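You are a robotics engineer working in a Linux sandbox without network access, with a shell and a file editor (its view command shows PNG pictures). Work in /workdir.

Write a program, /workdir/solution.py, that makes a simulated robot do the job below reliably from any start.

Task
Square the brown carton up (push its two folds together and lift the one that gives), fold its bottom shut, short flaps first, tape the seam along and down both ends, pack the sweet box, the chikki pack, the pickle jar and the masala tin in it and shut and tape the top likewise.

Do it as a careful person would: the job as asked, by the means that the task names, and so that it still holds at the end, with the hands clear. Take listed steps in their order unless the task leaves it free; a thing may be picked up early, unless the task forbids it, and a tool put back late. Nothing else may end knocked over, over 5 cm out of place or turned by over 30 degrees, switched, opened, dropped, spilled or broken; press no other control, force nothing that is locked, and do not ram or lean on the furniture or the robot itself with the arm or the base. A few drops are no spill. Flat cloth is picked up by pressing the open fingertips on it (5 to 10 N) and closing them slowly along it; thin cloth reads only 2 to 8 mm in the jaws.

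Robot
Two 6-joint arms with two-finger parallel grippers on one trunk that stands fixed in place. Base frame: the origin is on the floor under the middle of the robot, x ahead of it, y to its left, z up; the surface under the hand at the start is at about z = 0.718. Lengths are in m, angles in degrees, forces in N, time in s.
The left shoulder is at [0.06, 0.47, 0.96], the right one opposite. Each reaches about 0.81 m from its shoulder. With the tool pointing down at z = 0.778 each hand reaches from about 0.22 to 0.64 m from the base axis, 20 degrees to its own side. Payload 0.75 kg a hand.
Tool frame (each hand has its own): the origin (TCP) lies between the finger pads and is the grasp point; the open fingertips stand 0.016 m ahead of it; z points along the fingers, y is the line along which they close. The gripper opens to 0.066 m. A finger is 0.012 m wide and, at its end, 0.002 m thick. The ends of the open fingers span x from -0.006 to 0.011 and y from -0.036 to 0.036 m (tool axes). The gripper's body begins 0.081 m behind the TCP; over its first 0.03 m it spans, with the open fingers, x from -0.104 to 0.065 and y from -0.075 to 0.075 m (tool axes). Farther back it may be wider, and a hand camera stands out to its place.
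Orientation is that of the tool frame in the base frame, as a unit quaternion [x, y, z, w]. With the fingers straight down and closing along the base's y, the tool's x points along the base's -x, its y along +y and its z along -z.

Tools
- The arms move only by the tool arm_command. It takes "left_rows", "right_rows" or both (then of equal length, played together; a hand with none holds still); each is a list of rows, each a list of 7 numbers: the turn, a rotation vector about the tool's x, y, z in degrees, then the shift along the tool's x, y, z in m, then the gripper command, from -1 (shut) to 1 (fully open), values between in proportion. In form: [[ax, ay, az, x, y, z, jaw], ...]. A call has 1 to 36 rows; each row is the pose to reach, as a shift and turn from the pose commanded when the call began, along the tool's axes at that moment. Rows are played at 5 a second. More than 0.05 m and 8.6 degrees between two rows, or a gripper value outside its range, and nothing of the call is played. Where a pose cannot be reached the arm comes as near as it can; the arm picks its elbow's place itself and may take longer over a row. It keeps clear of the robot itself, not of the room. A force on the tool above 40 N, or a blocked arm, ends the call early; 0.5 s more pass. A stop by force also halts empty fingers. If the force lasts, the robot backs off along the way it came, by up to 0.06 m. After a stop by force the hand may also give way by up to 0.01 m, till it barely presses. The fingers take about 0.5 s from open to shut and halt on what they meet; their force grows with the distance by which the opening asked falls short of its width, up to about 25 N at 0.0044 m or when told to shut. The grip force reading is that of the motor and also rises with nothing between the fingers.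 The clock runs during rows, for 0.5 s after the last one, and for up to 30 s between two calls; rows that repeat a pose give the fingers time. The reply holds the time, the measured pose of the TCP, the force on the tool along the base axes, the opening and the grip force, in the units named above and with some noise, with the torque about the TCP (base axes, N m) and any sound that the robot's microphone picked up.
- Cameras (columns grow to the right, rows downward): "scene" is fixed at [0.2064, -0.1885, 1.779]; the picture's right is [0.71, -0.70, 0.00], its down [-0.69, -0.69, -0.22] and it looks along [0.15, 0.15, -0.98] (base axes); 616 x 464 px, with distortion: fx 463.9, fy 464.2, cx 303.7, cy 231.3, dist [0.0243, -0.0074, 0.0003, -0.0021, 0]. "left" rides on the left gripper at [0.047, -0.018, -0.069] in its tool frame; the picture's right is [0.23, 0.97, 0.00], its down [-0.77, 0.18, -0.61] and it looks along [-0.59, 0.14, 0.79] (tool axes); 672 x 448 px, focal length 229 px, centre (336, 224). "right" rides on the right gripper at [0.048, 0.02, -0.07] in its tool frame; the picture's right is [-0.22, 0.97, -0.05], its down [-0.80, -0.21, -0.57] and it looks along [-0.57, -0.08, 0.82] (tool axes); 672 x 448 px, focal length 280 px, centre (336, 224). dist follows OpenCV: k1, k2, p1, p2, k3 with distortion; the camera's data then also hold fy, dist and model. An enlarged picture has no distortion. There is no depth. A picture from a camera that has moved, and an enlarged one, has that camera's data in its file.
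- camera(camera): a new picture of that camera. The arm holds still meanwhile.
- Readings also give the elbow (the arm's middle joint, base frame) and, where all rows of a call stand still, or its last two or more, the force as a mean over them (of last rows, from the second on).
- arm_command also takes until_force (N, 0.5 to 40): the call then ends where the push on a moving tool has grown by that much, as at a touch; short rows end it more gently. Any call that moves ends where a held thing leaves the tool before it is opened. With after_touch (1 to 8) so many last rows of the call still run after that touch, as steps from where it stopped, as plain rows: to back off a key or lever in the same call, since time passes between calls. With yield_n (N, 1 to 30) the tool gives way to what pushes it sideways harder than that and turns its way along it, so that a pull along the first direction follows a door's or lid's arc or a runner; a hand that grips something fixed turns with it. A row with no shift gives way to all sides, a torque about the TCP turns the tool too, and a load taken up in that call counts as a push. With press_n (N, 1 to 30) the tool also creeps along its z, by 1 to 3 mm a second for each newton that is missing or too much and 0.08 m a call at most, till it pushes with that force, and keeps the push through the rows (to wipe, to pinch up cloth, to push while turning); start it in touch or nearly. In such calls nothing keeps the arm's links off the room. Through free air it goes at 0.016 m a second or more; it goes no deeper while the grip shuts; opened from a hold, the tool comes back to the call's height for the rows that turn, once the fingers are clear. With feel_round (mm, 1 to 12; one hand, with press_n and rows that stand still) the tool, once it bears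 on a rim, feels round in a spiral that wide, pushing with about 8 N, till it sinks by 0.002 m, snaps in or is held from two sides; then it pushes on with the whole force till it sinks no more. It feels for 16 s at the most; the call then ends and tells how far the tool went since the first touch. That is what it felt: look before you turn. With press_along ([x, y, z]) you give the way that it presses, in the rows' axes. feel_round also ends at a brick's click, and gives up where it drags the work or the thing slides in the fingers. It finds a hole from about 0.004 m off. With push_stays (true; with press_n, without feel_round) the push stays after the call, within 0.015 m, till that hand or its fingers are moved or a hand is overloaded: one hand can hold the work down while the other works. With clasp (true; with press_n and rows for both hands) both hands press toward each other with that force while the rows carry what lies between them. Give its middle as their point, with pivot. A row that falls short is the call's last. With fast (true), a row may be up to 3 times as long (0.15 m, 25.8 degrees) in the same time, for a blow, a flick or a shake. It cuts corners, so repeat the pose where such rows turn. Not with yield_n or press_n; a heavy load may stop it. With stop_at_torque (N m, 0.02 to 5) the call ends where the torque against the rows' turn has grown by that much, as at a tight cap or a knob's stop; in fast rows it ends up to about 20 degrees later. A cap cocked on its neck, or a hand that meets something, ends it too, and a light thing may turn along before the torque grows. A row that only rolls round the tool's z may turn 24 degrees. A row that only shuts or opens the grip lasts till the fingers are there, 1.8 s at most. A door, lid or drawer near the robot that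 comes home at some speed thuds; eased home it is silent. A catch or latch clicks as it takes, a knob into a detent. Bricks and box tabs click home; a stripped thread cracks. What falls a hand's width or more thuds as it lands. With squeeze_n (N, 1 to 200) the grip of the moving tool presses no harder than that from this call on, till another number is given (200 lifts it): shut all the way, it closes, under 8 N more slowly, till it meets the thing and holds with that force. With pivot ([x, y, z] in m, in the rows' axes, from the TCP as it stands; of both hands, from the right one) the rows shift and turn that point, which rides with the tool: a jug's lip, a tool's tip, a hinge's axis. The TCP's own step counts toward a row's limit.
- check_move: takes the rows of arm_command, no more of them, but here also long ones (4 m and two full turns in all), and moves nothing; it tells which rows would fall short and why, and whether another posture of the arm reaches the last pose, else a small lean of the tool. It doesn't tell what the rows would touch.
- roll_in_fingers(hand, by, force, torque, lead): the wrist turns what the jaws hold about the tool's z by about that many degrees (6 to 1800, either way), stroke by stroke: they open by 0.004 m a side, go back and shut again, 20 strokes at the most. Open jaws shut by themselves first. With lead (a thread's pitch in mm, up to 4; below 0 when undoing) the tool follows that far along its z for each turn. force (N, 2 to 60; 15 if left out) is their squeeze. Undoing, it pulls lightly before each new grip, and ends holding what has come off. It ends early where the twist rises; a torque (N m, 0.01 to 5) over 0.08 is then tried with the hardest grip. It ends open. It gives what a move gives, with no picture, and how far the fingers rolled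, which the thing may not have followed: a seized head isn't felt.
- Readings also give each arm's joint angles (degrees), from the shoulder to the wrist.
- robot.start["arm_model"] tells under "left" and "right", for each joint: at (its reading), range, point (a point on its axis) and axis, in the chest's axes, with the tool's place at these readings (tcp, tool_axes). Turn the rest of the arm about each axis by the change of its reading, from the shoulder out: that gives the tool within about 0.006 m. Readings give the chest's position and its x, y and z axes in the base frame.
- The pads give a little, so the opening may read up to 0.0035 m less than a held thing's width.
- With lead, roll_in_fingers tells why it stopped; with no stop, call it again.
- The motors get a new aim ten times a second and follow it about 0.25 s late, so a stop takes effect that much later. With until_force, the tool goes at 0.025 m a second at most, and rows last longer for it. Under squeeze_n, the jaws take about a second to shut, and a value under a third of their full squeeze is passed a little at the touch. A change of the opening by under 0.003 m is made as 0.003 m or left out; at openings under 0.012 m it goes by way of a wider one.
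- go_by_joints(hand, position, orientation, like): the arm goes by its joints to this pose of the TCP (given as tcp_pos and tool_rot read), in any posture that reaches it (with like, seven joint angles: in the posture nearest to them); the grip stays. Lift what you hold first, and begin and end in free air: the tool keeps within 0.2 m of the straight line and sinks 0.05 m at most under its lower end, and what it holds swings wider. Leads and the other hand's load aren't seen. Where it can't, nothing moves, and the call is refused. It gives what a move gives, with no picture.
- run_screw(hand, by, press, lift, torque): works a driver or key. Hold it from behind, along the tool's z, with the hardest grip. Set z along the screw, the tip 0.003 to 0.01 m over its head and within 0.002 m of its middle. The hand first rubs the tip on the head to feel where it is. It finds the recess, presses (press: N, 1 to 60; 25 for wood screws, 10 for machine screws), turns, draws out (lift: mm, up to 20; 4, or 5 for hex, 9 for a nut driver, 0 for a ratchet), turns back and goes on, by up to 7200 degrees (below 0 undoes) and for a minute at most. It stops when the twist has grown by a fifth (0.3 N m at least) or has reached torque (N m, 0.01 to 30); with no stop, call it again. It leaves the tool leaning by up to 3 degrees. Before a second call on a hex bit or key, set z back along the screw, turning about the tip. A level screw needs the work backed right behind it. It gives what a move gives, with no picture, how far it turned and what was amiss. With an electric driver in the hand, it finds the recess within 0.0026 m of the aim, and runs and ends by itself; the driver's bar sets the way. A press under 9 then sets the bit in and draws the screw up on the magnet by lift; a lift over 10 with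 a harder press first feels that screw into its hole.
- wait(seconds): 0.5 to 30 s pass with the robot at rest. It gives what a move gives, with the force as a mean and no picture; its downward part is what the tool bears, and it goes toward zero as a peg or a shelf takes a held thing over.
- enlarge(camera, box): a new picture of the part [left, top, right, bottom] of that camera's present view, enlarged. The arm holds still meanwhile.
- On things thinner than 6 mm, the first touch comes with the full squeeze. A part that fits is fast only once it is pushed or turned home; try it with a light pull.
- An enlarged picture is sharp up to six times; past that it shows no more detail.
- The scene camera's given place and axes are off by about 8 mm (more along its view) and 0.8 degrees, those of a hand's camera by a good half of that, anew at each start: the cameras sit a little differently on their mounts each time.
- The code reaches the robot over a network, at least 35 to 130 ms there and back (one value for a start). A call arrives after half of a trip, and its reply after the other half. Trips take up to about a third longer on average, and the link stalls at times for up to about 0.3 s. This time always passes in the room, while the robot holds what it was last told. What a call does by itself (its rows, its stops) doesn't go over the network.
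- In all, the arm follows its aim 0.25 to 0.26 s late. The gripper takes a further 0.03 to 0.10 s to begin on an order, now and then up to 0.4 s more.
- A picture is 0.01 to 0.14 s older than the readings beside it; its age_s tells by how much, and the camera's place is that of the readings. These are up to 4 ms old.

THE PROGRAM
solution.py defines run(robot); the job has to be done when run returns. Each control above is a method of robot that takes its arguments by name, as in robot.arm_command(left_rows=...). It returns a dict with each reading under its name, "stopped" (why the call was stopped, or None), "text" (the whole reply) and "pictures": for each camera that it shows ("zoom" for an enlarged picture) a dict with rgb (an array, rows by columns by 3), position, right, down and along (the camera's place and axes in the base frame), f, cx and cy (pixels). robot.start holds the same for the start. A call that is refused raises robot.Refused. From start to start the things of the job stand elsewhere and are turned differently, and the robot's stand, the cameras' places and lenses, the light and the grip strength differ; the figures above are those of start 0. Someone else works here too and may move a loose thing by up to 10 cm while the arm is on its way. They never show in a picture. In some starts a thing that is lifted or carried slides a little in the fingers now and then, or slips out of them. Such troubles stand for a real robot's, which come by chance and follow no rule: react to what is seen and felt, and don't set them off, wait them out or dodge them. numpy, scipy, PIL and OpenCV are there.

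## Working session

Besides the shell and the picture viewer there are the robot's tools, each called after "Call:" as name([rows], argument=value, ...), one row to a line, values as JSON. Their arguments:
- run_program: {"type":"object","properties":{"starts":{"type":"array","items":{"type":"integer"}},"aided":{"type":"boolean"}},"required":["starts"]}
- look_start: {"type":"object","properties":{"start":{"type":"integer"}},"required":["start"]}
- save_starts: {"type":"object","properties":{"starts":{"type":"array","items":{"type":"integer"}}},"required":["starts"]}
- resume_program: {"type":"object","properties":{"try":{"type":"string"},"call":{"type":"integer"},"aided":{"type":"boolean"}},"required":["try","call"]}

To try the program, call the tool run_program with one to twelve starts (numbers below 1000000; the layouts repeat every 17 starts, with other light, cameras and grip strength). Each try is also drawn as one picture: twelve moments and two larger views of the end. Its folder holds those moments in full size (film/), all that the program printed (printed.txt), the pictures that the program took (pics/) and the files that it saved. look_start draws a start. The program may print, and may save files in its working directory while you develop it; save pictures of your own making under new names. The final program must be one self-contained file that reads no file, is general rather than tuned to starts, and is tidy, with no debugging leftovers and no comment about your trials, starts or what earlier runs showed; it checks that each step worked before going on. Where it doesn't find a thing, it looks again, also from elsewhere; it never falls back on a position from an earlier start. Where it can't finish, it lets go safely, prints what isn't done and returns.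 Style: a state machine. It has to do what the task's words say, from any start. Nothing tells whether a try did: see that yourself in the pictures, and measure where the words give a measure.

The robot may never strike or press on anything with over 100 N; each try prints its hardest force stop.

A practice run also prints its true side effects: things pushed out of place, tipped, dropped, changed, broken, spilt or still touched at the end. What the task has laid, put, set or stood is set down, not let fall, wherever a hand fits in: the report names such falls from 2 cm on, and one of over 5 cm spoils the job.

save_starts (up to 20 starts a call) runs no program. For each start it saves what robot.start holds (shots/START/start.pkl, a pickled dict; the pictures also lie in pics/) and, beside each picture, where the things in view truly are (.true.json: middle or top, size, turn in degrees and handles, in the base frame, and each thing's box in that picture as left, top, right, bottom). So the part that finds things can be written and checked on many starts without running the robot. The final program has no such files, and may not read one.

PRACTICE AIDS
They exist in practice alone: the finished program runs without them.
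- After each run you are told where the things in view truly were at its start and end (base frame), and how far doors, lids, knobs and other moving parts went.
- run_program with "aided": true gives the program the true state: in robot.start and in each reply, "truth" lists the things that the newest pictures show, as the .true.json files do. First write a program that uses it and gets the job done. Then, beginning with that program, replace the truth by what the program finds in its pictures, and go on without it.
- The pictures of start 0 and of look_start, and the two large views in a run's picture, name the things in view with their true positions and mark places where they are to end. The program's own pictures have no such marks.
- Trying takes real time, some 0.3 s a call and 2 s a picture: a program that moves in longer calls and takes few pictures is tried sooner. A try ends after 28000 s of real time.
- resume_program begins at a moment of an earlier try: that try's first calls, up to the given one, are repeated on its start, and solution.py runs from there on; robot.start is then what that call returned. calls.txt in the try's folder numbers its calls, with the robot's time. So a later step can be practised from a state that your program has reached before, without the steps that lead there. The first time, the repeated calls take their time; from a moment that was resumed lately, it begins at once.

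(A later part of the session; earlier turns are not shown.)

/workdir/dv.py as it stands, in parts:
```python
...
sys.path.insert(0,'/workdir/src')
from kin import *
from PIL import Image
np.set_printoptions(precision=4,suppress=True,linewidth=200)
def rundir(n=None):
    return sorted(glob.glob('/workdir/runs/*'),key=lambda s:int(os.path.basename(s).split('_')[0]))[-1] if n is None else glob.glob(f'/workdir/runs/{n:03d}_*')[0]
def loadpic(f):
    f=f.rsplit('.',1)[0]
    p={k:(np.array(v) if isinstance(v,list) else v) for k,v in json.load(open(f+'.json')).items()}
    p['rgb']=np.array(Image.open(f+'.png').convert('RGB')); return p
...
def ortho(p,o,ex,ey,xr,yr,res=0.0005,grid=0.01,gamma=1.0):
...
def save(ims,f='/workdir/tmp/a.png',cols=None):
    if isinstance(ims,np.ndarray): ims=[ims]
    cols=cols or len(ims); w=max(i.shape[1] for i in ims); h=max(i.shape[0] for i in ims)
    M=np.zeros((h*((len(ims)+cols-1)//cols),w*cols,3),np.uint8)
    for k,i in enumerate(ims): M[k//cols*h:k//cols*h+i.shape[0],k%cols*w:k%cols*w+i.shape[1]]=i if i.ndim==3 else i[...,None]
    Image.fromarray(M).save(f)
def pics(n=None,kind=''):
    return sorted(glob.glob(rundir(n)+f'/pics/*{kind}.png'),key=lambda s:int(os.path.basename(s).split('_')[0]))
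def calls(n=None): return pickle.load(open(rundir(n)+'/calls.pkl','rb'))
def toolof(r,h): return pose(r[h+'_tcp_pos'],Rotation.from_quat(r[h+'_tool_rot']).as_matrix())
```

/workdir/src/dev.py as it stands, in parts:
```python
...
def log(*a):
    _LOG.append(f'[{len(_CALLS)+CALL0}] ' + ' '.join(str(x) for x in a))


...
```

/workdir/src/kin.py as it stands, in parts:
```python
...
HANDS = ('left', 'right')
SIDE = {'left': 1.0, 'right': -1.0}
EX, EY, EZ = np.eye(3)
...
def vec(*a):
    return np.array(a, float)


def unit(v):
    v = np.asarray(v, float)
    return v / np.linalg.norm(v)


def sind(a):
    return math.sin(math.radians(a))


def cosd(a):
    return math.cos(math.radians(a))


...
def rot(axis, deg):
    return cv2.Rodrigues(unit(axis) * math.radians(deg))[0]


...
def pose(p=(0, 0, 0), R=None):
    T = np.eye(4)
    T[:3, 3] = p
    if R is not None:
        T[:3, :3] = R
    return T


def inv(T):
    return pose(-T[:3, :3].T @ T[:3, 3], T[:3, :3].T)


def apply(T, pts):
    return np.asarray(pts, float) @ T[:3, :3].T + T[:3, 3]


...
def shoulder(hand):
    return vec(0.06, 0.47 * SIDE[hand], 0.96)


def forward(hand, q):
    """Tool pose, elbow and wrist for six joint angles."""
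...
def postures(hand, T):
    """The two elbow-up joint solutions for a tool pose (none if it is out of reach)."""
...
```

View /workdir/tmp/a.png

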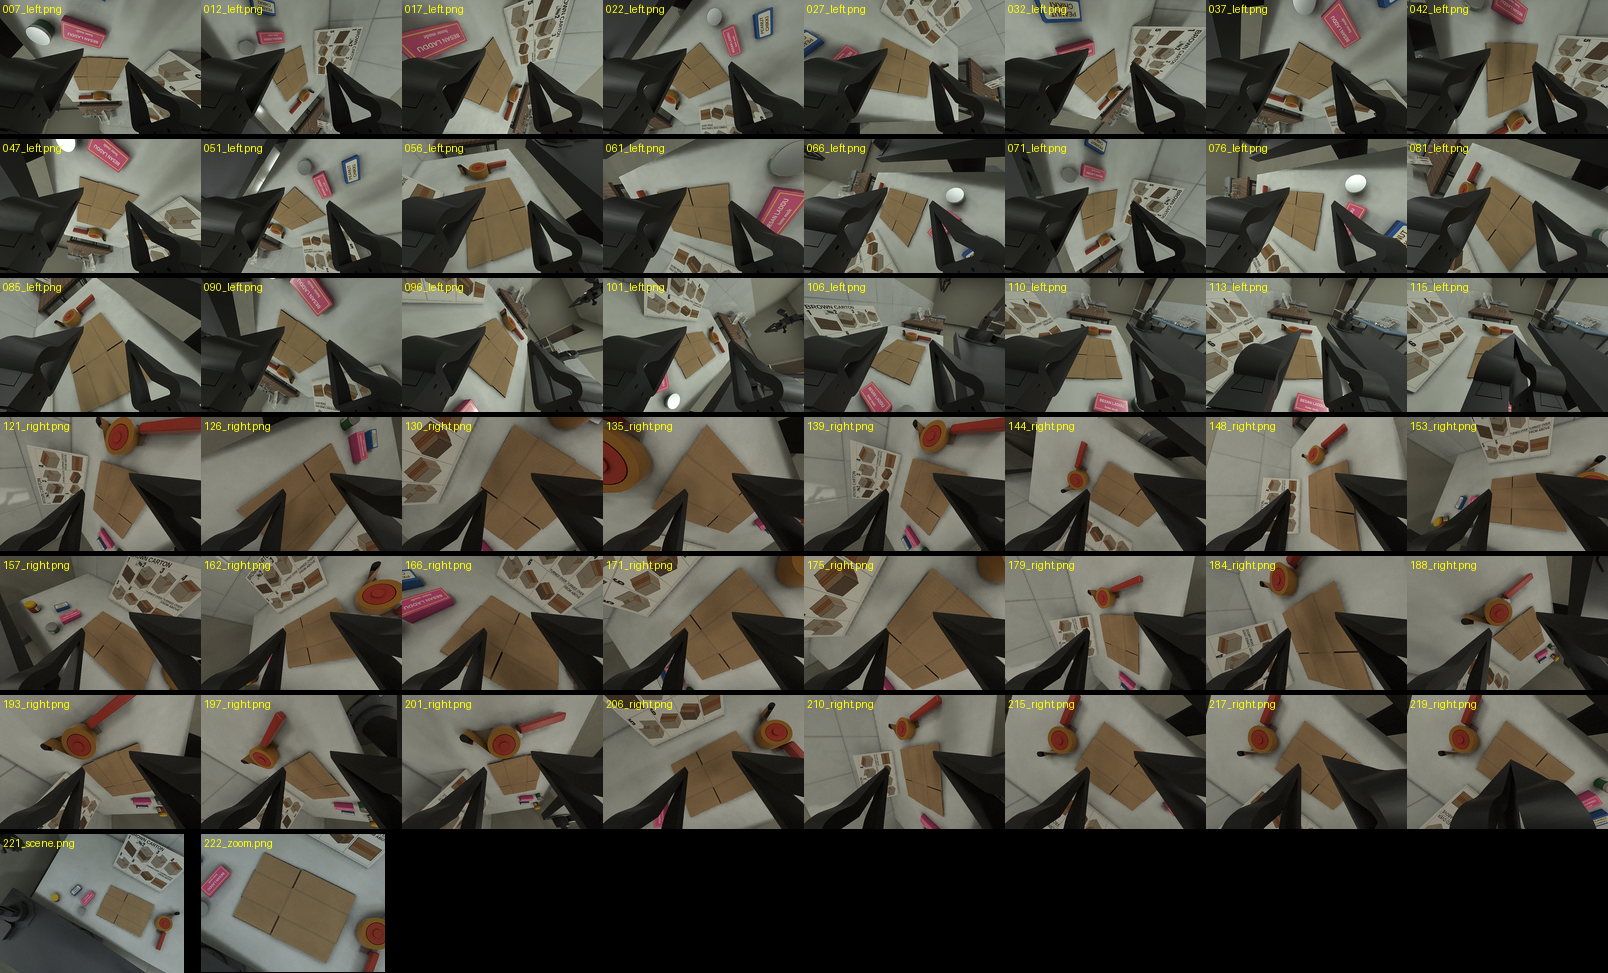

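```bash
cd /workdir; python3 - <<'E'
s=open('/workdir/dv.py').read()
s=s.replace("""def rundir(n=None):
""","""def rundir(n=None):
    if isinstance(n,tuple): return glob.glob(f'/workdir/runs/{n[0]:03d}_*start{n[1]}')[0]
""")
open('/workdir/dv.py','w').write(s)
E
cat > tmp/servo.py <<'E'
from dv import *
def levers(h,q):
    T,e,w=forward(h,q); s=SIDE[h]; sh=shoulder(h)
    R=rot(EZ,-s*q[0]); a2=R@EY; R=R@rot(EY,q[1]+q[2]); a4=-s*R@EZ; R=R@rot(EZ,-s*q[3]); a5=R@EY; a6=-s*T[:3,2]
    ax=[-s*EZ,a2,a2,a4,a5,a6]; pt=[sh,sh,e,w,w,w]
    g=lambda j,d:ax[j]@np.cross(d,-EZ)
    F=np.zeros((6,4))
    F[1,0]=g(1,e-sh)
    for j in (1,2): F[j,1]=g(j,w-e)
    for j in range(1,6): F[j,2]=g(j,T[:3,2]); F[j,3]=g(j,T[:3,0])
    J=np.array([np.r_[np.cross(a,T[:3,3]-p),a] for a,p in zip(ax,pt)]).T
    return F,J
if __name__=='__main__':
  for st in (2,13,16):
    C=calls((7,st))
    for h in HANDS:
        D=[]
        for i,(n,kw,r) in enumerate(C):
            if n=='wait' and h+'_rows' in C[i-1][1]:
                qc=postures(h,C[i-1][2]['cmd'][h])[0]; qp=postures(h,C[i-2][2]['cmd'][h])[0]
                q=postures(h,toolof(r,h))[0]; q1=postures(h,toolof(C[i-1][2],h))[0]; q0=postures(h,toolof(C[i-2][2],h))[0]
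                F,J=levers(h,q); tau=J.T@np.r_[r[h+'_wrist_force'],r[h+'_ft_torque']]
                D.append((q-qc,qc-qp,F,tau,q-q1,q0-qp))
        E,dq,F,tau,cr,e0=[np.array(x) for x in zip(*D)]
        print(st,h,'creep',np.abs(cr).max(0).round(2),'fast-end err',np.abs(e0).max(0).round(1))
        for j in range(6):
            m=np.abs(dq[:,j])>1.0
            Aa=np.c_[np.sign(dq[m,j]),F[m,j]]; x=np.linalg.lstsq(Aa,E[m,j],rcond=1e-6)[0]
            k=np.polyfit(np.radians(E[:,j]),tau[:,j],1)
            print('  j',j,x.round(2),'res',(Aa@x-E[m,j]).std().round(2),'mean',E[:,j].mean().round(2),'kp',k.round(1))
        if st==2 and h=='right':
            for j in (1,2): o=np.argsort(dq[:,j]); print(np.c_[dq[o,j],E[o,j],tau[o,j]].T.round(1))
E
python3 tmp/servo.py
```

```text
2 left creep [0.21 0.04 0.1  0.25 0.16 0.29] fast-end err [0.5 2.9 1.6 0.9 0.8 0.8]
  j 0 [-0.19  0.    0.    0.    0.  ] res 0.12 mean -0.04 kp [16.1  0.1]
  j 1 [-0.81  0.28  4.55  0.21 -0.05] res 0.3 mean 1.28 kp [117.2  -2.3]
  j 2 [-0.25 -0.    0.58  0.39 -0.07] res 0.16 mean 0.32 kp [313.9  -1.6]
  j 3 [-0.11  0.    0.    0.47 -0.11] res 0.24 mean -0.06 kp [26.1 -0.1]
  j 4 [-0.27  0.    0.    0.42 -0.04] res 0.12 mean -0.13 kp [-11.6  -0. ]
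  j 5 [-0.13  0.    0.   -0.   -0.38] res 0.19 mean 0.03 kp [4.2 0. ]
2 right creep [0.53 0.14 0.13 0.94 0.41 1.04] fast-end err [0.5 2.4 1.6 1.2 0.7 1.3]
  j 0 [-0.12  0.    0.    0.    0.  ] res 0.14 mean 0.01 kp [22.8  0.4]
  j 1 [-0.74  6.41 -0.3   1.24 -0.82] res 0.23 mean 1.15 kp [71.1 -0.6]
  j 2 [-0.37 -0.    0.34  0.25 -0.15] res 0.14 mean 0.23 kp [406.3  -1.1]
  j 3 [-0.36 -0.    0.    1.5  -0.5 ] res 0.4 mean 0.14 kp [13.2 -0.2]
  j 4 [-0.42  0.    0.    0.17 -0.28] res 0.16 mean -0.03 kp [161.7  -0.1]
  j 5 [ 0.02  0.    0.   -0.   -0.23] res 0.23 mean -0.1 kp [-0.9 -0. ]
[[-2.3 -1.9 -1.8 -1.8 -1.7 -1.6 -1.1 -0.8 -0.8 -0.7 -0.7 -0.6  0.1  0.3  0.6  0.7  1.   1.2  1.7  1.9  2.   2. ]
 [ 1.5  2.2  2.2  2.2  1.4  1.9  1.4  1.2  2.1  2.6  0.9  0.7  1.1  1.   0.5  0.3  0.8  0.9  0.5 -0.1 -0.   0. ]
 [ 3.   2.9  1.9  0.5  2.5  1.1  2.9 -0.1  2.7  1.3  2.1  0.3  0.5 -0.1  0.6  1.  -0.5  1.8 -3.2 -0.8 -0.4 -1.5]]
[[-2.5 -2.5 -2.2 -2.1 -2.  -1.6 -1.5 -1.5 -1.1 -0.6 -0.4  0.   0.2  0.4  0.6  0.6  0.9  1.4  1.6  1.9  2.2  2.4]
 [ 0.8  0.4  0.5  0.8  0.3  0.6  0.5  0.4  0.5  0.5  0.7  0.1 -0.   0.2  0.  -0.  -0.3 -0.2  0.1 -0.3 -0.3 -0.2]
 [ 3.7  2.1  2.   2.5  2.3  4.3  1.8  4.4  4.3  1.9  3.7 -2.3 -1.9  1.5 -0.4 -2.9 -2.5 -2.7 -0.4 -3.4 -3.3 -3.2]]
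13 left creep [0.1  0.09 0.14 0.33 0.18 0.27] fast-end err [0.5 2.7 3.  0.7 1.  1. ]
  j 0 [-0.16  0.    0.    0.    0.  ] res 0.12 mean -0.05 kp [82.5 -0.3]
  j 1 [-0.89  2.43  1.44  0.83 -0.24] res 0.29 mean 1.06 kp [88.5 -1.6]
  j 2 [-0.23  0.    3.47 -0.51  0.35] res 0.45 mean 0.53 kp [113.   -1.4]
  j 3 [-0.11  0.    0.    0.58 -0.66] res 0.41 mean 0.02 kp [-0.1  0.1]
  j 4 [-0.36  0.    0.    0.01  0.12] res 0.4 mean -0.09 kp [103.3  -0.2]
  j 5 [-0.14  0.    0.   -0.    0.58] res 0.36 mean -0.2 kp [ 2. -0.]
13 right creep [0.18 0.17 0.14 0.14 0.17 0.34] fast-end err [0.5 2.5 1.4 0.9 0.7 1. ]
  j 0 [-0.21  0.    0.    0.    0.  ] res 0.12 mean -0.01 kp [68.7  0.1]
  j 1 [-0.91  3.36  2.76  0.81 -0.24] res 0.34 mean 0.82 kp [84.4 -1. ]
  j 2 [-0.39  0.    1.74 -0.32  0.21] res 0.24 mean 0.31 kp [244.  -1.]
  j 3 [-0.24  0.    0.    0.3  -0.16] res 0.1 mean -0.09 kp [7.3 0. ]
  j 4 [-0.31 -0.    0.    0.16  0.27] res 0.13 mean -0.08 kp [-0.4  0.4]
  j 5 [-0.08  0.    0.    0.   -0.51] res 0.28 mean 0.03 kp [ 4.1 -0. ]
16 left creep [0.09 0.15 0.21 0.4  0.37 0.32] fast-end err [0.5 3.3 1.1 0.9 0.8 1. ]
  j 0 [-0.07  0.    0.    0.    0.  ] res 0.11 mean 0.03 kp [106.2  -0.1]
  j 1 [-0.78  0.4   4.77 -0.42  0.04] res 0.29 mean 1.06 kp [83.2 -1.8]
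  j 2 [ 0.05 -0.    3.95 -0.79  1.05] res 0.62 mean 0.18 kp [-21.2  -0.3]
  j 3 [-0.18 -0.    0.    0.44 -0.1 ] res 0.13 mean 0.06 kp [20.6 -0. ]
  j 4 [-0.27  0.    0.    0.19 -0.04] res 0.32 mean 0.01 kp [94.5 -0.3]
  j 5 [-0.21  0.    0.   -0.   -0.19] res 0.39 mean -0.01 kp [3.2 0. ]
16 right creep [0.13 0.24 0.5  0.2  0.33 0.16] fast-end err [0.5 2.3 1.6 1.  0.9 0.9]
  j 0 [-0.07  0.    0.    0.    0.  ] res 0.09 mean -0.02 kp [47.1  0.1]
  j 1 [-1.04  4.16  1.74 -0.4  -0.2 ] res 0.32 mean 1.16 kp [19.1  0.1]
  j 2 [-0.06  0.   -0.45  0.95 -1.12] res 1.03 mean 0.09 kp [41.6  0.1]
  j 3 [-0.19  0.    0.    0.47 -0.05] res 0.18 mean 0.03 kp [41.7 -0.1]
  j 4 [-0.36 -0.    0.    0.13  0.07] res 0.22 mean 0.09 kp [34.9 -0.3]
  j 5 [-0.    0.    0.    0.    0.58] res 0.36 mean -0.08 kp [2.1 0. ]
```

```bash
cd /workdir; cat > tmp/t.py <<'E'
from servo import *
al=[]
for st in (2,13,16):
    C=calls((7,st))
    for h in HANDS:
        D=[];prev=None
        for i,(n,kw,r) in enumerate(C):
            if n=='wait' and h+'_rows' in C[i-1][1]:
                qc=postures(h,C[i-1][2]['cmd'][h])[0]
                J_=lambda r:np.delete(r[h+'_joint angles'],2)
                q=J_(r); q0=J_(C[i-2][2]); F,J=levers(h,q); tau=J.T@np.r_[r[h+'_wrist_force'],r[h+'_ft_torque']]
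                D.append((q,q0,qc,F,tau,forward(h,q)[0][:3,3]-r[h+'_tcp_pos']))
        q,q0,qc,F,tau,fk=[np.array(x) for x in zip(*D)]
        al.append((q,q0,qc,F,tau))
        print(st,h,'fk',fk.mean(0)*1e3,fk.std(0)*1e3)
        if st==16 and h=='right':
            print(np.c_[q[:,2],q-qc,(q-q0)[:,1:3],tau[:,1:3],F[:,1,:3]].round(2))
for j in range(6):
  for k,(q,q0,qc,F,tau) in enumerate(al+[[np.concatenate(x) for x in zip(*al)]]):
    if j not in (1,) and k<6: continue
    m=(np.abs(q-q0)[:,j]>0.25)&(q[:,2]>40); s=np.sign(q-q0)[m,j]
    g=F[m,j]@vec(1,0.65,0.06,0)
    Aa=np.c_[s,g] if k<6 else np.c_[s,s*np.abs(g),F[m,j]]; x=np.linalg.lstsq(Aa,(q-qc)[m,j],rcond=1e-6)[0]
    print(j,k,m.sum(),x.round(2),(Aa@x-(q-qc)[m,j]).std().round(2),'tau',(tau[m,j]*s).mean().round(2),(tau[m,j]*s).std().round(2))
E
python3 tmp/t.py
```

```text
2 left fk [ 0.1834 -0.383  -0.3526] [0.312  0.2318 0.3494]
2 right fk [ 0.38    0.2629 -0.2219] [0.2676 0.3396 0.284 ]
13 left fk [ 0.3256 -0.351  -0.2851] [0.2557 0.308  0.2988]
13 right fk [ 0.2309  0.3601 -0.1098] [0.2913 0.3024 0.356 ]
16 left fk [ 0.1858 -0.3119 -0.4688] [0.2936 0.2064 0.3673]
16 right fk [ 0.3162  0.184  -0.2933] [0.2429 0.2448 0.224 ]
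[[140.     0.35   1.14   0.64   0.86   0.3   -0.25   0.    -1.8    2.04   2.48   0.03   0.21   0.7 ]
 [125.9   -0.07   0.     0.35   0.48  -0.08   0.07   0.6   -0.2   -0.07   1.92  -0.     0.27  -0.17]
 [123.3    0.46   1.75   0.45  -0.38  -0.77   0.12  -0.7    0.     2.52   1.29   0.11   0.22  -0.01]
 [ 70.     0.05   0.82   0.1   -0.51   0.32   0.21   0.3   -2.5    0.16   3.59   0.22   0.29   0.08]
 [108.5   -0.12   2.1    0.    -0.14  -0.05  -0.01  -1.4    1.9    0.23  -3.68   0.1    0.27  -0.19]
 [119.5   -0.01   1.74   0.84   0.07  -0.42   0.18  -1.2   -0.3    2.01   0.81   0.09   0.24  -0.28]
 [ 94.3   -0.01   2.75  -0.28   0.24   0.4    0.01   0.1   -1.6    2.1    1.97   0.15   0.28  -0.05]
 [ 16.6   -0.15   2.93  -3.5    0.05   1.55  -1.11   0.5   -6.2   -1.44  -0.91   0.29   0.29  -0.08]
 [108.2   -0.28   1.87   0.58  -0.23   0.36  -0.11  -0.3   -1.1    2.     1.03   0.08   0.28  -0.16]
 [130.    -0.08   0.84   0.63   0.14  -0.05  -0.2    0.     0.     0.81   1.62  -0.05   0.28   0.52]
 [120.6   -0.25   0.04  -0.33  -0.09  -0.04  -0.46   1.3    0.9   -0.95  -0.7    0.01   0.28  -0.44]
 [ 91.9    0.2    2.63  -0.56   0.1    0.26   0.24  -0.4    0.5    0.37  -3.75   0.1    0.3    0.04]
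 [114.1   -0.27   1.44   0.34  -0.27  -0.25  -0.31  -1.8    1.3    0.72  -3.43   0.08   0.27   0.03]
 [ 83.7    0.06   0.14   0.45   0.1    0.55  -0.29   2.3   -2.4    0.97   4.14   0.21   0.27  -0.27]
 [133.3   -0.24   0.2   -0.15  -0.5   -0.36  -0.13   0.7    0.4   -0.66  -0.91   0.08   0.2   -0.83]
 [ 91.1   -0.25   0.32   0.54  -0.03  -0.37  -0.25   1.6   -2.1    0.06   3.36   0.24   0.23  -0.09]
 [ 81.7    0.02   1.75   0.68  -0.02   0.2    0.19  -0.1    0.     1.51   1.09   0.18   0.29  -0.51]
 [ 85.9   -0.04   0.49   0.38   0.17   0.08  -0.02   0.2   -1.9    0.47   2.94   0.22   0.26  -0.34]
 [142.5   -0.07   1.16   0.1    0.29  -0.5   -0.19   0.     2.8    0.3   -2.08   0.06   0.19   0.2 ]
 [ 68.5    0.06   0.76   0.49  -0.19  -0.69  -0.23   0.1    0.9   -0.89  -2.24   0.25   0.28  -0.6 ]
 [112.3    0.3    1.9   -0.21  -0.06   0.57   0.09  -2.4    0.6   -0.1   -3.63   0.08   0.27  -0.31]
 [ 70.     0.09   0.74  -0.43   0.41   0.42  -0.26   0.     0.5   -1.5   -1.63   0.25   0.28  -0.21]]
0 6 104 [-0.14  0.    0.    0.    0.    0.  ] 0.13 tau -0.2 0.95
1 0 11 [-1.18  3.93] 0.16 tau -2.45 0.75
1 1 10 [-0.85  4.18] 0.22 tau -1.05 1.78
1 2 11 [-1.04  3.24] 0.35 tau -1.71 1.36
1 3 13 [-0.84  3.57] 0.26 tau -1.02 1.22
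1 4 7 [-0.95  4.45] 0.39 tau -1.25 0.83
1 5 13 [-0.88  3.94] 0.3 tau -0.63 0.97
1 6 65 [-0.29 -2.17  3.43  2.9   0.22 -0.09] 0.26 tau -1.33 1.35
2 6 111 [-0.53  1.67 -0.    0.76 -0.04  0.01] 0.39 tau -2.24 1.21
3 6 107 [ 0.01 -4.79 -0.    0.    0.41 -0.16] 0.26 tau -0.0 0.52
4 6 110 [-0.24  0.18 -0.    0.    0.23 -0.08] 0.25 tau -0.55 1.55
5 6 109 [-0.08 -0.    0.    0.   -0.   -0.06] 0.31 tau -0.02 0.05
```

```bash
cd /workdir
cat > tmp/t.py <<'E'
from dv import *
# true part offsets in the carton frame, averaged over starts
acc={}
for s in range(17):
    T={}
    for c in ['scene','left','right']:
        for t in json.load(open(f'/workdir/shots/{s}/pics/000_{c}.true.json'))['things']: T[t['name']]=t
    if 'brown carton' not in T or 'brown carton back wall' not in T: continue
    o=np.array(T['brown carton']['centre']); d=np.array(T['brown carton back wall']['pivot'])-o; u=unit(d*[1,1,0]); M=np.array([u,np.cross(EZ,u),EZ])
    for n,t in T.items():
        if 'pivot' in t: acc.setdefault(n,[]).append(np.r_[M@(t['centre']-o),M@(t['pivot']-o)])
for n,v in sorted(acc.items()): print(n,len(v),(np.mean(v,0)*1000).round(1))
C=calls((7,13)); t={x['name']:x for x in C[-1][2]['truth']}
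p=loadpic(pics((7,13),'zoom')[-1]); o=vec(0.452,-0.009,0.738); u=rot(EZ,-82)@EX
a=ortho(p,o,u,np.cross(EZ,u),(-0.15,0.29),(-0.16,0.16),0.0005,grid=0)
b=loadpic(pics((7,2),'right')[3])['rgb']
save([a,cv2.resize(b[:300,100:480],None,fx=2.1,fy=2.1,interpolation=cv2.INTER_CUBIC)])
E
python3 tmp/t.py
```

```text
brown carton back bottom flap 13 [149.9 -93.9   9.2 149.8 -55.8   9.2]
brown carton back top flap 12 [149.9  93.8   9.2 149.8  55.4   9.2]
brown carton back wall 13 [149.9  -0.3   9.2 259.9  -0.    7.4]
brown carton front bottom flap 13 [ -0.1 -93.8   0.    0.1 -55.8   0. ]
brown carton front top flap 13 [-0.1 93.9  0.   0.2 55.7  0. ]
brown carton left bottom flap 13 [-35.  -90.    6.8 -35.1 -51.9   6.8]
brown carton left top flap 13 [-35.1  89.9   6.8 -35.1  51.8   6.8]
brown carton left wall 13 [-35.1  -0.    6.8  39.9  -0.1   7.5]
```

View /workdir/tmp/a.png

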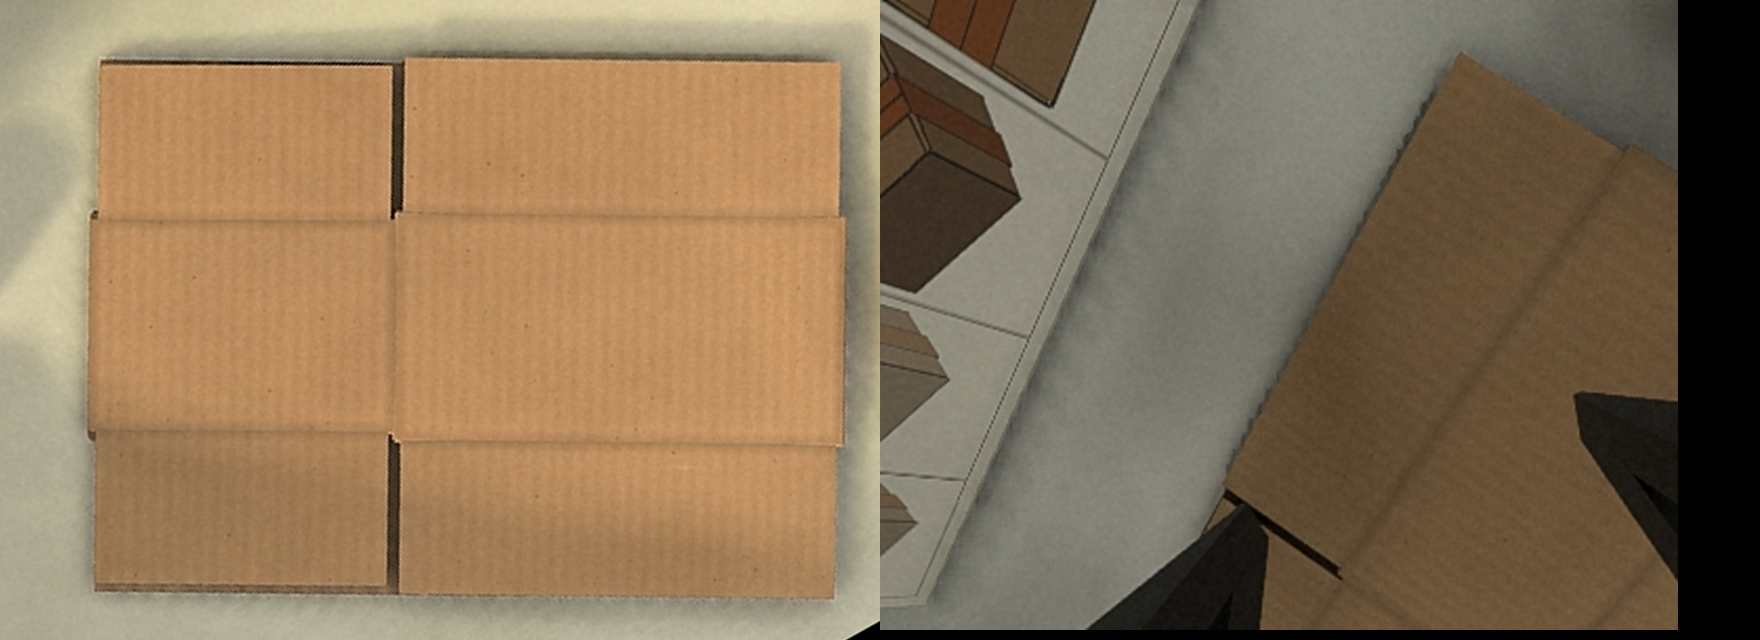

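```bash
cd /workdir
cat > src/vis.py <<'E'


# ---------------------------------------------------------------- shapes

LONG, WIDE, BOARD, FLAP = 0.22, 0.15, 0.0037, 0.0755
LONG_RIM, SHORT_RIM = 0.0557, 0.0518


def block(xs, ys, zs):
    return np.array([(x, y, z) for x in xs for y in ys for z in zs], float)


def drum(radius, zs, centre=(0.0, 0.0), n=28):
    a = np.arange(n) * 2 * math.pi / n
    ring = np.c_[np.cos(a), np.sin(a)] * radius + centre
    return np.vstack([np.c_[ring, np.full(n, z)] for z in zs])


def carton_parts(opening=90.0, top=(0, 0, 0, 0), bottom=(0, 0, 0, 0)):
    """The four walls, four top flaps and four bottom flaps, as corner sets.

    The frame is that of the squared carton: origin in its middle, x along the seam, z to the top.
    The order is +y, +x, -y, -x; the +y wall stays put as the opening angle changes."""
    rise = vec(cosd(opening), -sind(opening), 0) * WIDE
    a, b = vec(-LONG / 2, WIDE / 2, 0), vec(LONG / 2, WIDE / 2, 0)
    folds = [a, b, b + rise, a + rise, a]
    walls, tops, bottoms = [], [], []
    for i in range(4):
        along = unit(folds[i + 1] - folds[i])
        T = pose((folds[i] + folds[i + 1]) / 2, np.column_stack([along, (-along[1], along[0], 0), EZ]))
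        half, rim = ((LONG / 2, LONG_RIM), (WIDE / 2, SHORT_RIM))[i % 2]
        walls.append(apply(T, block((-half, half), (0, BOARD), (-rim, rim))))
        leaf = block((0.003 - half, half - 0.003), (-BOARD / 2, BOARD / 2), (0, FLAP))
        for out, angle, up in ((tops, top[i], 1), (bottoms, bottom[i], -1)):
            out.append(apply(T, (leaf @ rot(EX, angle).T + (0, BOARD / 2, rim)) * (1, 1, up)))
    return walls + tops + bottoms


def lying(x, y, yaw, table):
    """The carton's frame when its +y wall lies on the table with its middle at x, y."""
    return pose((x, y, table + BOARD + WIDE / 2), rot(EZ, yaw) @ rot(EX, -90))


# ---------------------------------------------------------------- pictures

class View:
    """A picture with its camera."""

    def __init__(self, picture):
        self.rgb = np.asarray(picture['rgb']).astype(np.float32)
        self.focal = vec(picture['f'], picture.get('fy', picture['f']))
        self.centre = vec(picture['cx'], picture['cy']) - 0.5
        self.dist = picture.get('dist')
        u, _, vt = np.linalg.svd(np.column_stack([picture[k] for k in ('right', 'down', 'along')]))
        self.given = pose(picture['position'], u @ vt)
        self.pose = self.given
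        self.white = np.zeros(2)
        self.hidden = np.zeros(self.rgb.shape[:2], np.uint8)
        logs = np.log(cv2.GaussianBlur(self.rgb, (0, 0), 0.8) + 4.0)
        self.tint = logs[..., :2] - logs[..., 1:]

    def project(self, pts, camera=None):
        c = apply(inv(self.pose if camera is None else camera), pts)
        xy = c[..., :2] / np.maximum(c[..., 2:], 0.004)
        if self.dist is not None:
            k1, k2, p1, p2, k3 = self.dist
            x, y = xy[..., 0], xy[..., 1]
            r = np.minimum(x * x + y * y, 2.0)
            g = 1 + r * (k1 + r * (k2 + r * k3))
            xy = np.stack([x * g + 2 * p1 * x * y + p2 * (r + 2 * x * x),
                           y * g + p1 * (r + 2 * y * y) + 2 * p2 * x * y], -1)
        return xy * self.focal + self.centre

    def rays(self, px):
        xy = (np.asarray(px, float).reshape(-1, 2) - self.centre) / self.focal
        if self.dist is not None:
            xy = cv2.undistortPoints(xy[:, None], np.eye(3), np.asarray(self.dist, float))[:, 0]
        return np.c_[xy, np.ones(len(xy))] @ self.pose[:3, :3].T

    def on_level(self, px, z):
        d, o = self.rays(px), self.pose[:3, 3]
        return o + d * ((z - o[2]) / d[:, 2:])


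def sample(image, px, outside=0.0):
    px = np.clip(px, -3e4, 3e4).astype(np.float32)
    return cv2.remap(image, px[..., 0], px[..., 1], cv2.INTER_LINEAR, borderMode=cv2.BORDER_CONSTANT, borderValue=outside)


def outline(view, parts, spacing=5.0):
    """Points on the outline of convex parts: the two corners they lie between, how far along, pixel and normal."""
    h, w = view.hidden.shape
    back = inv(view.pose)
    hulls, found, first = [], [], 0
    for k, part in enumerate(parts):
        depth = apply(back, part)[:, 2]
        px = view.project(part)
        ring = cv2.convexHull(px.astype(np.float32), returnPoints=False)[:, 0]
        side = px[np.roll(ring, -1)] - px[ring]
        length = np.linalg.norm(side, axis=1) + 1e-9
        normal = np.c_[side[:, 1], -side[:, 0]] / length[:, None]
        hulls.append((normal, (normal * px[ring]).sum(1)))
        for i, j, n, size in zip(ring, np.roll(ring, -1), normal, length):
            count = min(int(size / spacing + 0.6), 150)
            if count and min(depth[i], depth[j]) > 0.004:
                s = (np.arange(count) + 0.5) / count
                t = s * depth[i] / (s * depth[i] + (1 - s) * depth[j])
                found.append(np.c_[np.full((count, 3), (k, first + i, first + j)), t, np.tile(n, (count, 1))])
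        first += len(part)
    if not found:
        return np.zeros((0, 2), int), np.zeros((0, 1)), np.zeros((0, 2)), np.zeros((0, 2))
    found = np.vstack(found)
    ends, t, normal = found[:, 1:3].astype(int), found[:, 3:4], found[:, 4:]
    corners = np.vstack(parts)
    px = view.project(corners[ends[:, 0]] * (1 - t) + corners[ends[:, 1]] * t)
    keep = (px > 3).all(1) & (px < (w - 4, h - 4)).all(1)
    for k, (n, c) in enumerate(hulls):
        for out in (0.3, 4.0):
            keep &= (found[:, 0] == k) | (((px + out * normal) @ n.T - c).max(1) > 0)
    return ends[keep], t[keep], px[keep], normal[keep]


def find_edges(view, member, px, normal, reach):
    """Along each normal, the place where the thing's colour ends, and whether there is one."""
    band = 4
    steps = np.arange(-reach - band - 1, reach + band + 2)
    line = px[:, None] + steps[None, :, None] * normal[:, None]
    total = np.cumsum(sample(member, line), 1)
    at = np.arange(band + 1, len(steps) - band - 1)
    drop = (total[:, at - 1] - total[:, at - 1 - band] - total[:, at + band] + total[:, at]) / band
    blocked = ndimage.maximum_filter1d(sample(view.hidden, line, 1), 2 * band + 1, axis=1)[:, at] > 0
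    drop[blocked] = 0
    best = np.argmax(drop * (1 - 0.3 * (steps[at] / reach) ** 2), 1)
    rows = np.arange(len(px))
    fine = steps[at][best][:, None] + np.arange(-3.5, 3.6, 0.5)
    colour = sample(view.rgb, px[:, None] + fine[..., None] * normal[:, None])
    change = np.linalg.norm(colour[:, 2:] - colour[:, :-2], axis=2)
    change = np.maximum(change - 0.6 * change.max(1, keepdims=True), 0) + 1e-6
    offset = (fine[:, 1:-1] * change).sum(1) / change.sum(1)
    return px + offset[:, None] * normal, drop[rows, best] > 0.35, ~blocked[:, reach]


def fit_outline(model, start, spread, sights, reaches=(24, 12, 6, 4)):
    """Fit a shape's parameters to its outline in some pictures.

    model(p) gives the convex parts and each picture's camera pose; sights pairs views with colour maps.
    Returns the parameters, the share of the visible outline that fits, and the edges that were found."""
    start, spread = np.asarray(start, float), np.asarray(spread, float)
    x = np.zeros(len(start))
    for reach in reaches:
        parts, cameras = model(start + x * spread)
        edges, seen = [], 0
        for (view, member), camera in zip(sights, cameras):
            view.pose = camera
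            ends, t, px, normal = outline(view, parts)
            if len(px):
                px, good, open_to_view = find_edges(view, member, px, normal, reach)
                seen += (good | open_to_view).sum()
                ends, t, px, normal = ends[good], t[good], px[good], normal[good]
            edges.append((ends, t, px, normal))
        if sum(len(e[1]) for e in edges) < 8:
            return start, 0.0, edges

        def misses(x):
            parts, cameras = model(start + x * spread)
            c = np.vstack(parts)
            return np.concatenate([((view.project(c[ends[:, 0]] * (1 - t) + c[ends[:, 1]] * t, camera) - px) * normal).sum(1)
                                   for (view, _), camera, (ends, t, px, normal) in zip(sights, cameras, edges)])

        x, miss = solve(misses, x, max(0.8, reach / 5))
    return start + x * spread, float((np.abs(miss) < 2.0).sum() / max(seen, 1)), edges


def solve(misses, x, scale, rounds=3):
    """Robust least squares of misses(x) / scale, with a unit prior on x."""
    for _ in range(rounds):
        r = misses(x)
        J = np.column_stack([(misses(x + 1e-3 * e) - r) / 1e-3 for e in np.eye(len(x))])
        step = np.zeros(len(x))
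        for soft in (4, 2, 1, 1):
            weight = 0.25 / (scale ** 2 + ((r + J @ step) / soft) ** 2)
            step = np.linalg.solve(J.T @ (J * weight[:, None]) + np.eye(len(x)), -J.T @ (weight * r) - x)
        x = x + step
    return x, misses(x)


def ramp(x, lo, hi):
    return np.clip((x - lo) / (hi - lo), 0, 1).astype(np.float32)


def card_map(view):
    a, b = np.moveaxis(view.tint - view.white, 2, 0)
    return ramp(a + b, 0.2, 0.45) * ramp(b, 0.05, 0.15) * ramp(a, 0.04, 0.12)
E
python3 - <<'E'
s=open('/workdir/dv.py').read()
s=s.replace("from kin import *\n","from kin import *\nexec(open('/workdir/src/vis.py').read())\n")
s+='''
def overlay(view,parts,edges=None,col=(0,255,0)):
    im=np.clip(view.rgb,0,255).astype(np.uint8).copy()
    for p in outline(view,parts,2)[2]: im[int(round(p[1])),int(round(p[0]))]=col
    if edges is not None:
        for p in edges[2]:
            cv2.circle(im,(int(round(p[0])),int(round(p[1]))),1,(255,0,255),-1)
    return im
def alltruth(s):
    T={}
    for c in ['scene','left','right']:
        for t in json.load(open(f'/workdir/shots/{s}/pics/000_{c}.true.json'))['things']: T[t['name']]=t
    return T
'''
open('/workdir/dv.py','w').write(s)
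E
cat > tmp/cal1.py <<'E'
from dv import *
out={}
for st in (2,13,16):
    T=alltruth(st); C=calls((7,st))
    names={'brown carton':0,'brown carton back wall':2,'brown carton left wall':3,'brown carton front top flap':4,'brown carton back top flap':6,'brown carton left top flap':7,'brown carton front bottom flap':8,'brown carton back bottom flap':10,'brown carton left bottom flap':11}
    flat=carton_parts(2.1); c=T['brown carton']
    r=optimize.least_squares(lambda p:np.concatenate([apply(lying(*p),flat[i].mean(0))-T[n]['centre'] for n,i in names.items() if n in T]),[*c['centre'][:2],c['yaw'],0.71])
    print(st,r.x,np.abs(r.fun).max()); parts=[apply(lying(*r.x),f) for f in flat]
    for h in HANDS:
        P=pics((7,st),h)[1:23]; idx=[i for i,c in enumerate(C) if c[0]=='camera' and c[1]['camera']==h]; D=[];ims=[]
        for f,i in zip(P,idx):
            v=View(loadpic(f)); lum=v.rgb.sum(2); v.white=np.median(v.tint[lum>np.percentile(lum,70)],0)
            model=lambda p:(parts,[v.given@pose(p[:3],cv2.Rodrigues(np.radians(p[3:]))[0])])
            p,q,e=fit_outline(model,np.zeros(6),[.01]*3+[4]*3,[(v,card_map(v))],(40,24,12,6,4,4))
            v.pose=model(p)[1][0]; ims.append(overlay(v,parts,e[0]))
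            cs=np.vstack(parts); ends,t,px,n=e[0]
            J_=lambda r:np.delete(r[h+'_joint angles'],2)
            D.append(dict(T=toolof(C[i-1][2],h),given=v.given,fit=v.pose,q=q,X=cs[ends[:,0]]*(1-t)+cs[ends[:,1]]*t,px=px,n=n,f=v.focal,c=v.centre,dq=J_(C[i-1][2])-J_(C[i-3][2]),p=p))
        print(h,np.mean([d['p'] for d in D],0),np.std([d['p'] for d in D],0),np.round([d['q'] for d in D],2).min())
        out[st,h]=D
        if st==13 and h=='left': save(ims[:6],cols=3)
pickle.dump(out,open('tmp/cal1.pkl','wb'))
E
time python3 tmp/cal1.py
```

```text
2 [  0.4672  -0.0703 -84.4387   0.7109] 0.0008088256731217935
left [ 0.0032 -0.0018 -0.0129  1.8773 -1.581   2.0057] [0.0049 0.0046 0.0031 0.663  1.0244 0.8031] 0.65
right [ 0.0002  0.0026  0.006   0.1981  0.3946 -2.3752] [0.0031 0.0034 0.0018 1.0401 0.8423 0.6688] 0.67
13 [  0.452   -0.0088 -81.9237   0.7253] 0.0005187689636444448
left [-0.0041  0.0017 -0.0004 -0.3295 -0.2685 -1.5656] [0.003  0.0049 0.0037 1.3355 1.6527 1.578 ] 0.0
right [ 0.0001  0.0019 -0.0029 -0.0884 -1.3492  0.3701] [0.0059 0.0041 0.0024 0.8808 1.4399 1.0725] 0.55
16 [  0.3938  -0.0932 -82.1634   0.7143] 0.0006445902929306246
left [-0.0034  0.0016 -0.0112  0.2347  2.741  -0.0597] [0.0059 0.0052 0.0079 1.5943 1.2321 1.2272] 0.48
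right [ 0.0009  0.0008  0.0074 -0.9881 -0.5119  0.4488] [0.0031 0.0025 0.004  0.8455 0.9385 0.6228] 0.0
real	0m8.459s
user	0m8.370s
sys	0m0.200s
```

View /workdir/tmp/a.png

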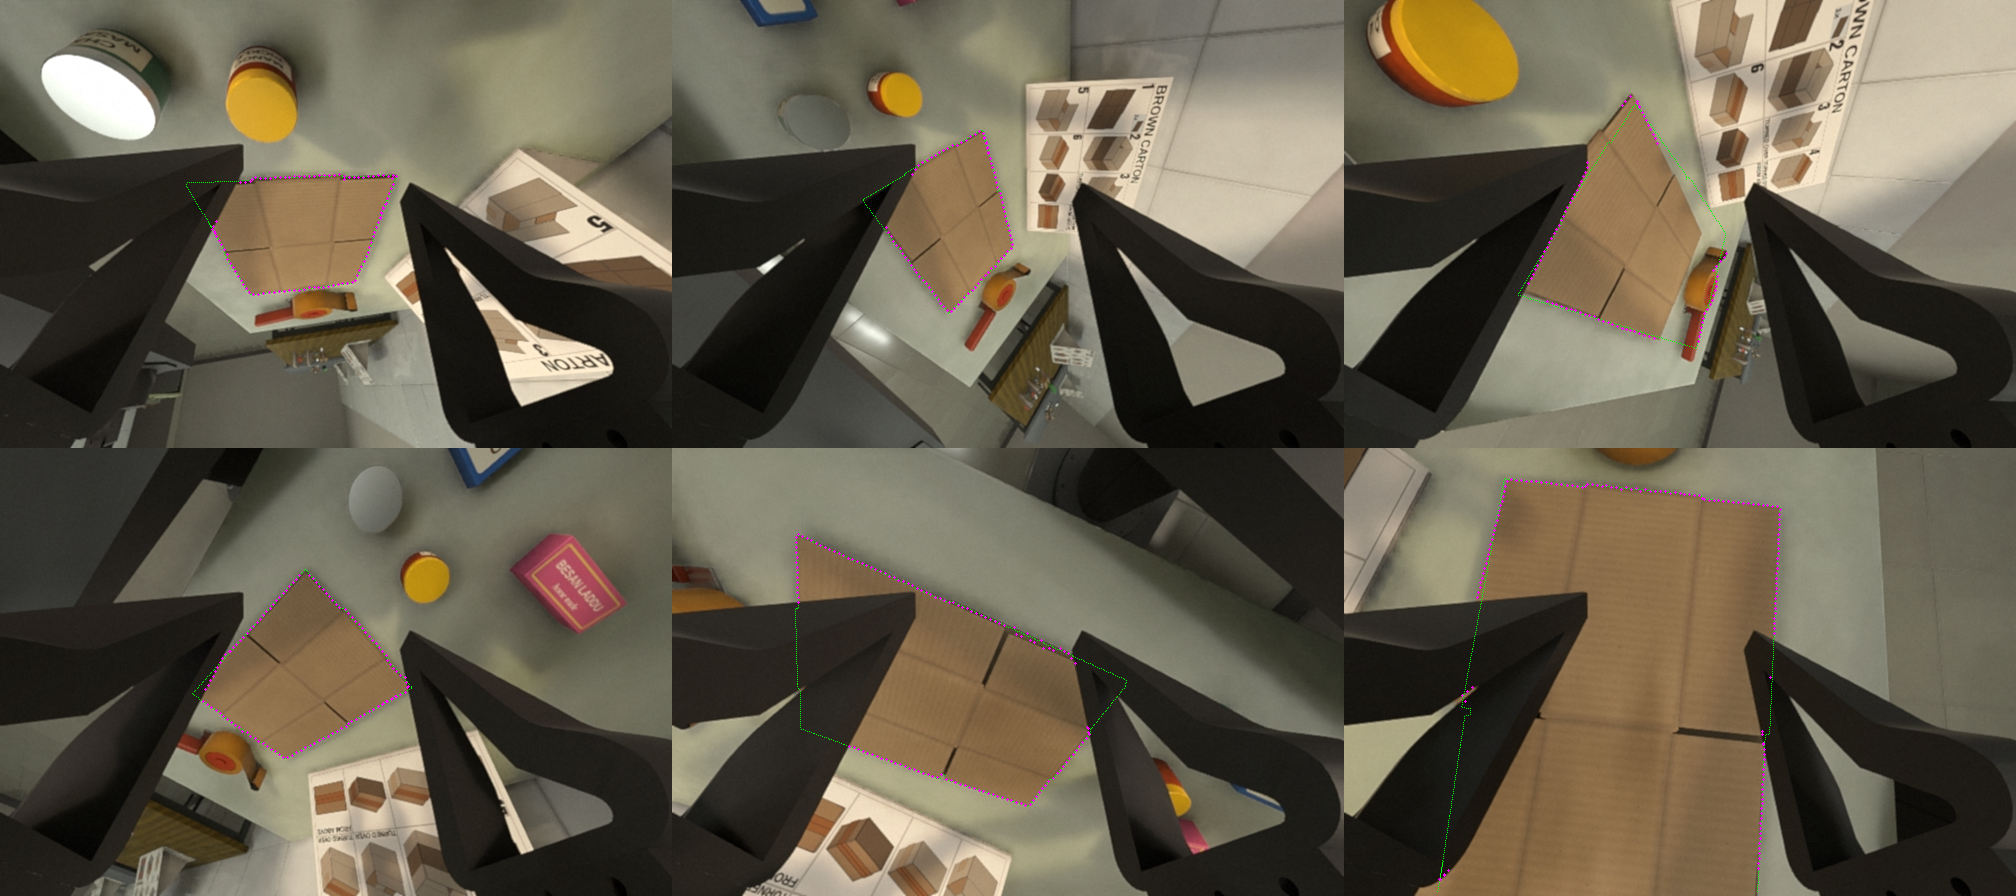

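```bash
cd /workdir; cat > tmp/fing.py <<'E'
from dv import *
def wedge(s,w):
    x0,x1,t,xa,xb,yi,yo,ya,yb=s
    P=np.array([(x0,0,16),(x1,0,16),(x0,t,16),(x1,t,16),(xa,yi,-34),(xb,yi+ya,-34),(xa,yo,-34),(xb,yo+yb,-34)])/1000+(0,w/2,0)
    return [P,P*(1,-1,1)]
S0=vec(-1,10.5,1.5,-20,19,4.6,22,0,0)
data=[]
def prep(p,T):
    v=View(p); v.given=inv(T)@v.given; lum=cv2.GaussianBlur(v.rgb.max(2),(0,0),0.8)
    ref=np.percentile(lum,75)
    return v,1-ramp(lum/ref,0.45,0.7)
for st in (2,13,16):
    C=calls((7,st))
    for h in HANDS:
        P=pics((7,st),h)[1:]; idx=[i for i,c in enumerate(C) if c[0]=='camera' and c[1]['camera']==h]; g=[]
        for k in (21,22,23):
            p=loadpic(P[k]); r=C[idx[k]-1][2]
            if k==21: p['rgb']=np.percentile([loadpic(f)['rgb'] for f in P[:22]],60,axis=0)
            g.append((*prep(p,toolof(r,h)),r[h+'_grip_width']))
        data.append(g); print([x[2] for x in g])
mp=lambda p:pose(p[:3],cv2.Rodrigues(np.radians(p[3:]))[0])
def hide(v,w):
    m=np.ones_like(v.hidden)
    for P in wedge(S0,w):
        Q=P.copy(); Q[4:]=P[:4]+(P[4:]-P[:4])*0.72
        cv2.fillConvexPoly(m,cv2.convexHull(v.project(Q).astype(np.int32)),0)
    v.hidden=cv2.erode(m,cv2.getStructuringElement(cv2.MORPH_ELLIPSE,(81,81)))
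S=S0.copy(); ps=[np.zeros(6) for g in data]
for it in range(3):
    E=[]
    for k,g in enumerate(data):
        ee=[]
        for v,m,w in g:
            v.pose=v.given@mp(ps[k]); hide(v,w)
            p,q,e=fit_outline(lambda p:(wedge(S,w),[v.given@mp(p)]),ps[k],[.004]*3+[.5]*3,[(v,m)],(30,20,12,6,4) if it==0 else (6,4))
            ee.append(e[0])
        E.append(ee)
    def res(x):
        s=x[:9]; out=[(s-S0)/2]
        for k,g in enumerate(data):
            p=x[9+6*k:15+6*k]*([.001]*3+[1]*3); out.append(p/([.003]*3+[.3]*3))
            for (v,m,w),(ends,t,px,n) in zip(g,E[k]):
                c=np.vstack(wedge(s,w)); ok=(ends%8<4).any(1)
                out.append((((v.project(c[ends[:,0]]*(1-t)+c[ends[:,1]]*t,v.given@mp(p))-px)*n).sum(1))[ok])
        return np.concatenate(out)
    r=optimize.least_squares(res,np.r_[S,np.concatenate([p*([1000]*3+[1]*3) for p in ps])],loss='soft_l1',max_nfev=30)
    S=r.x[:9]; ps=[r.x[9+6*k:15+6*k]*([.001]*3+[1]*3) for k in range(len(data))]
    print(S,np.median(np.abs(r.fun)))
print(r.x[9:].reshape(-1,6).round(2))
ims=[]
for k in (2,5):
    for (v,m,w),e in zip(data[k],E[k]):
        v.pose=v.given@mp(ps[k]); ims.append(overlay(v,wedge(S,w),None)[100:400,100:600])
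save(ims,cols=3); pickle.dump(ps,open('tmp/mounts.pkl','wb'))
E
time python3 tmp/fing.py
```

```text
[0.0659, 0.0331, 0.0]
[0.0659, 0.0331, 0.0]
[0.066, 0.033, 0.0]
[0.066, 0.033, 0.0]
[0.066, 0.033, 0.0]
[0.066, 0.033, 0.0]
[ -1.1878   9.1075   0.8745 -16.5366  20.4404   4.041   21.4096  -0.      -0.5904] 0.40207805197464275
[ -1.1161   9.197    0.5845 -16.4783  20.4384   4.0008  21.3892   0.      -0.6107] 0.38511862234131466
[ -1.0684   9.3393   0.3125 -16.465   20.3612   3.9954  21.4161  -0.      -0.5839] 0.3733714441707496
[[  1.93   1.05  -9.68   0.39  -0.52   0.25]
 [  1.23   0.57   4.06   0.35   1.36   0.53]
 [ -1.9    0.82   1.9    0.04  -0.6   -0.63]
 [  0.89   3.21  -3.38  -0.1    0.16  -0.13]
 [ -0.74   1.89 -15.03   0.63  -1.45   0.02]
 [ -1.2   -0.78   8.15  -0.56   0.93   0.45]]
real	0m6.101s
user	0m7.195s
sys	0m0.216s
```

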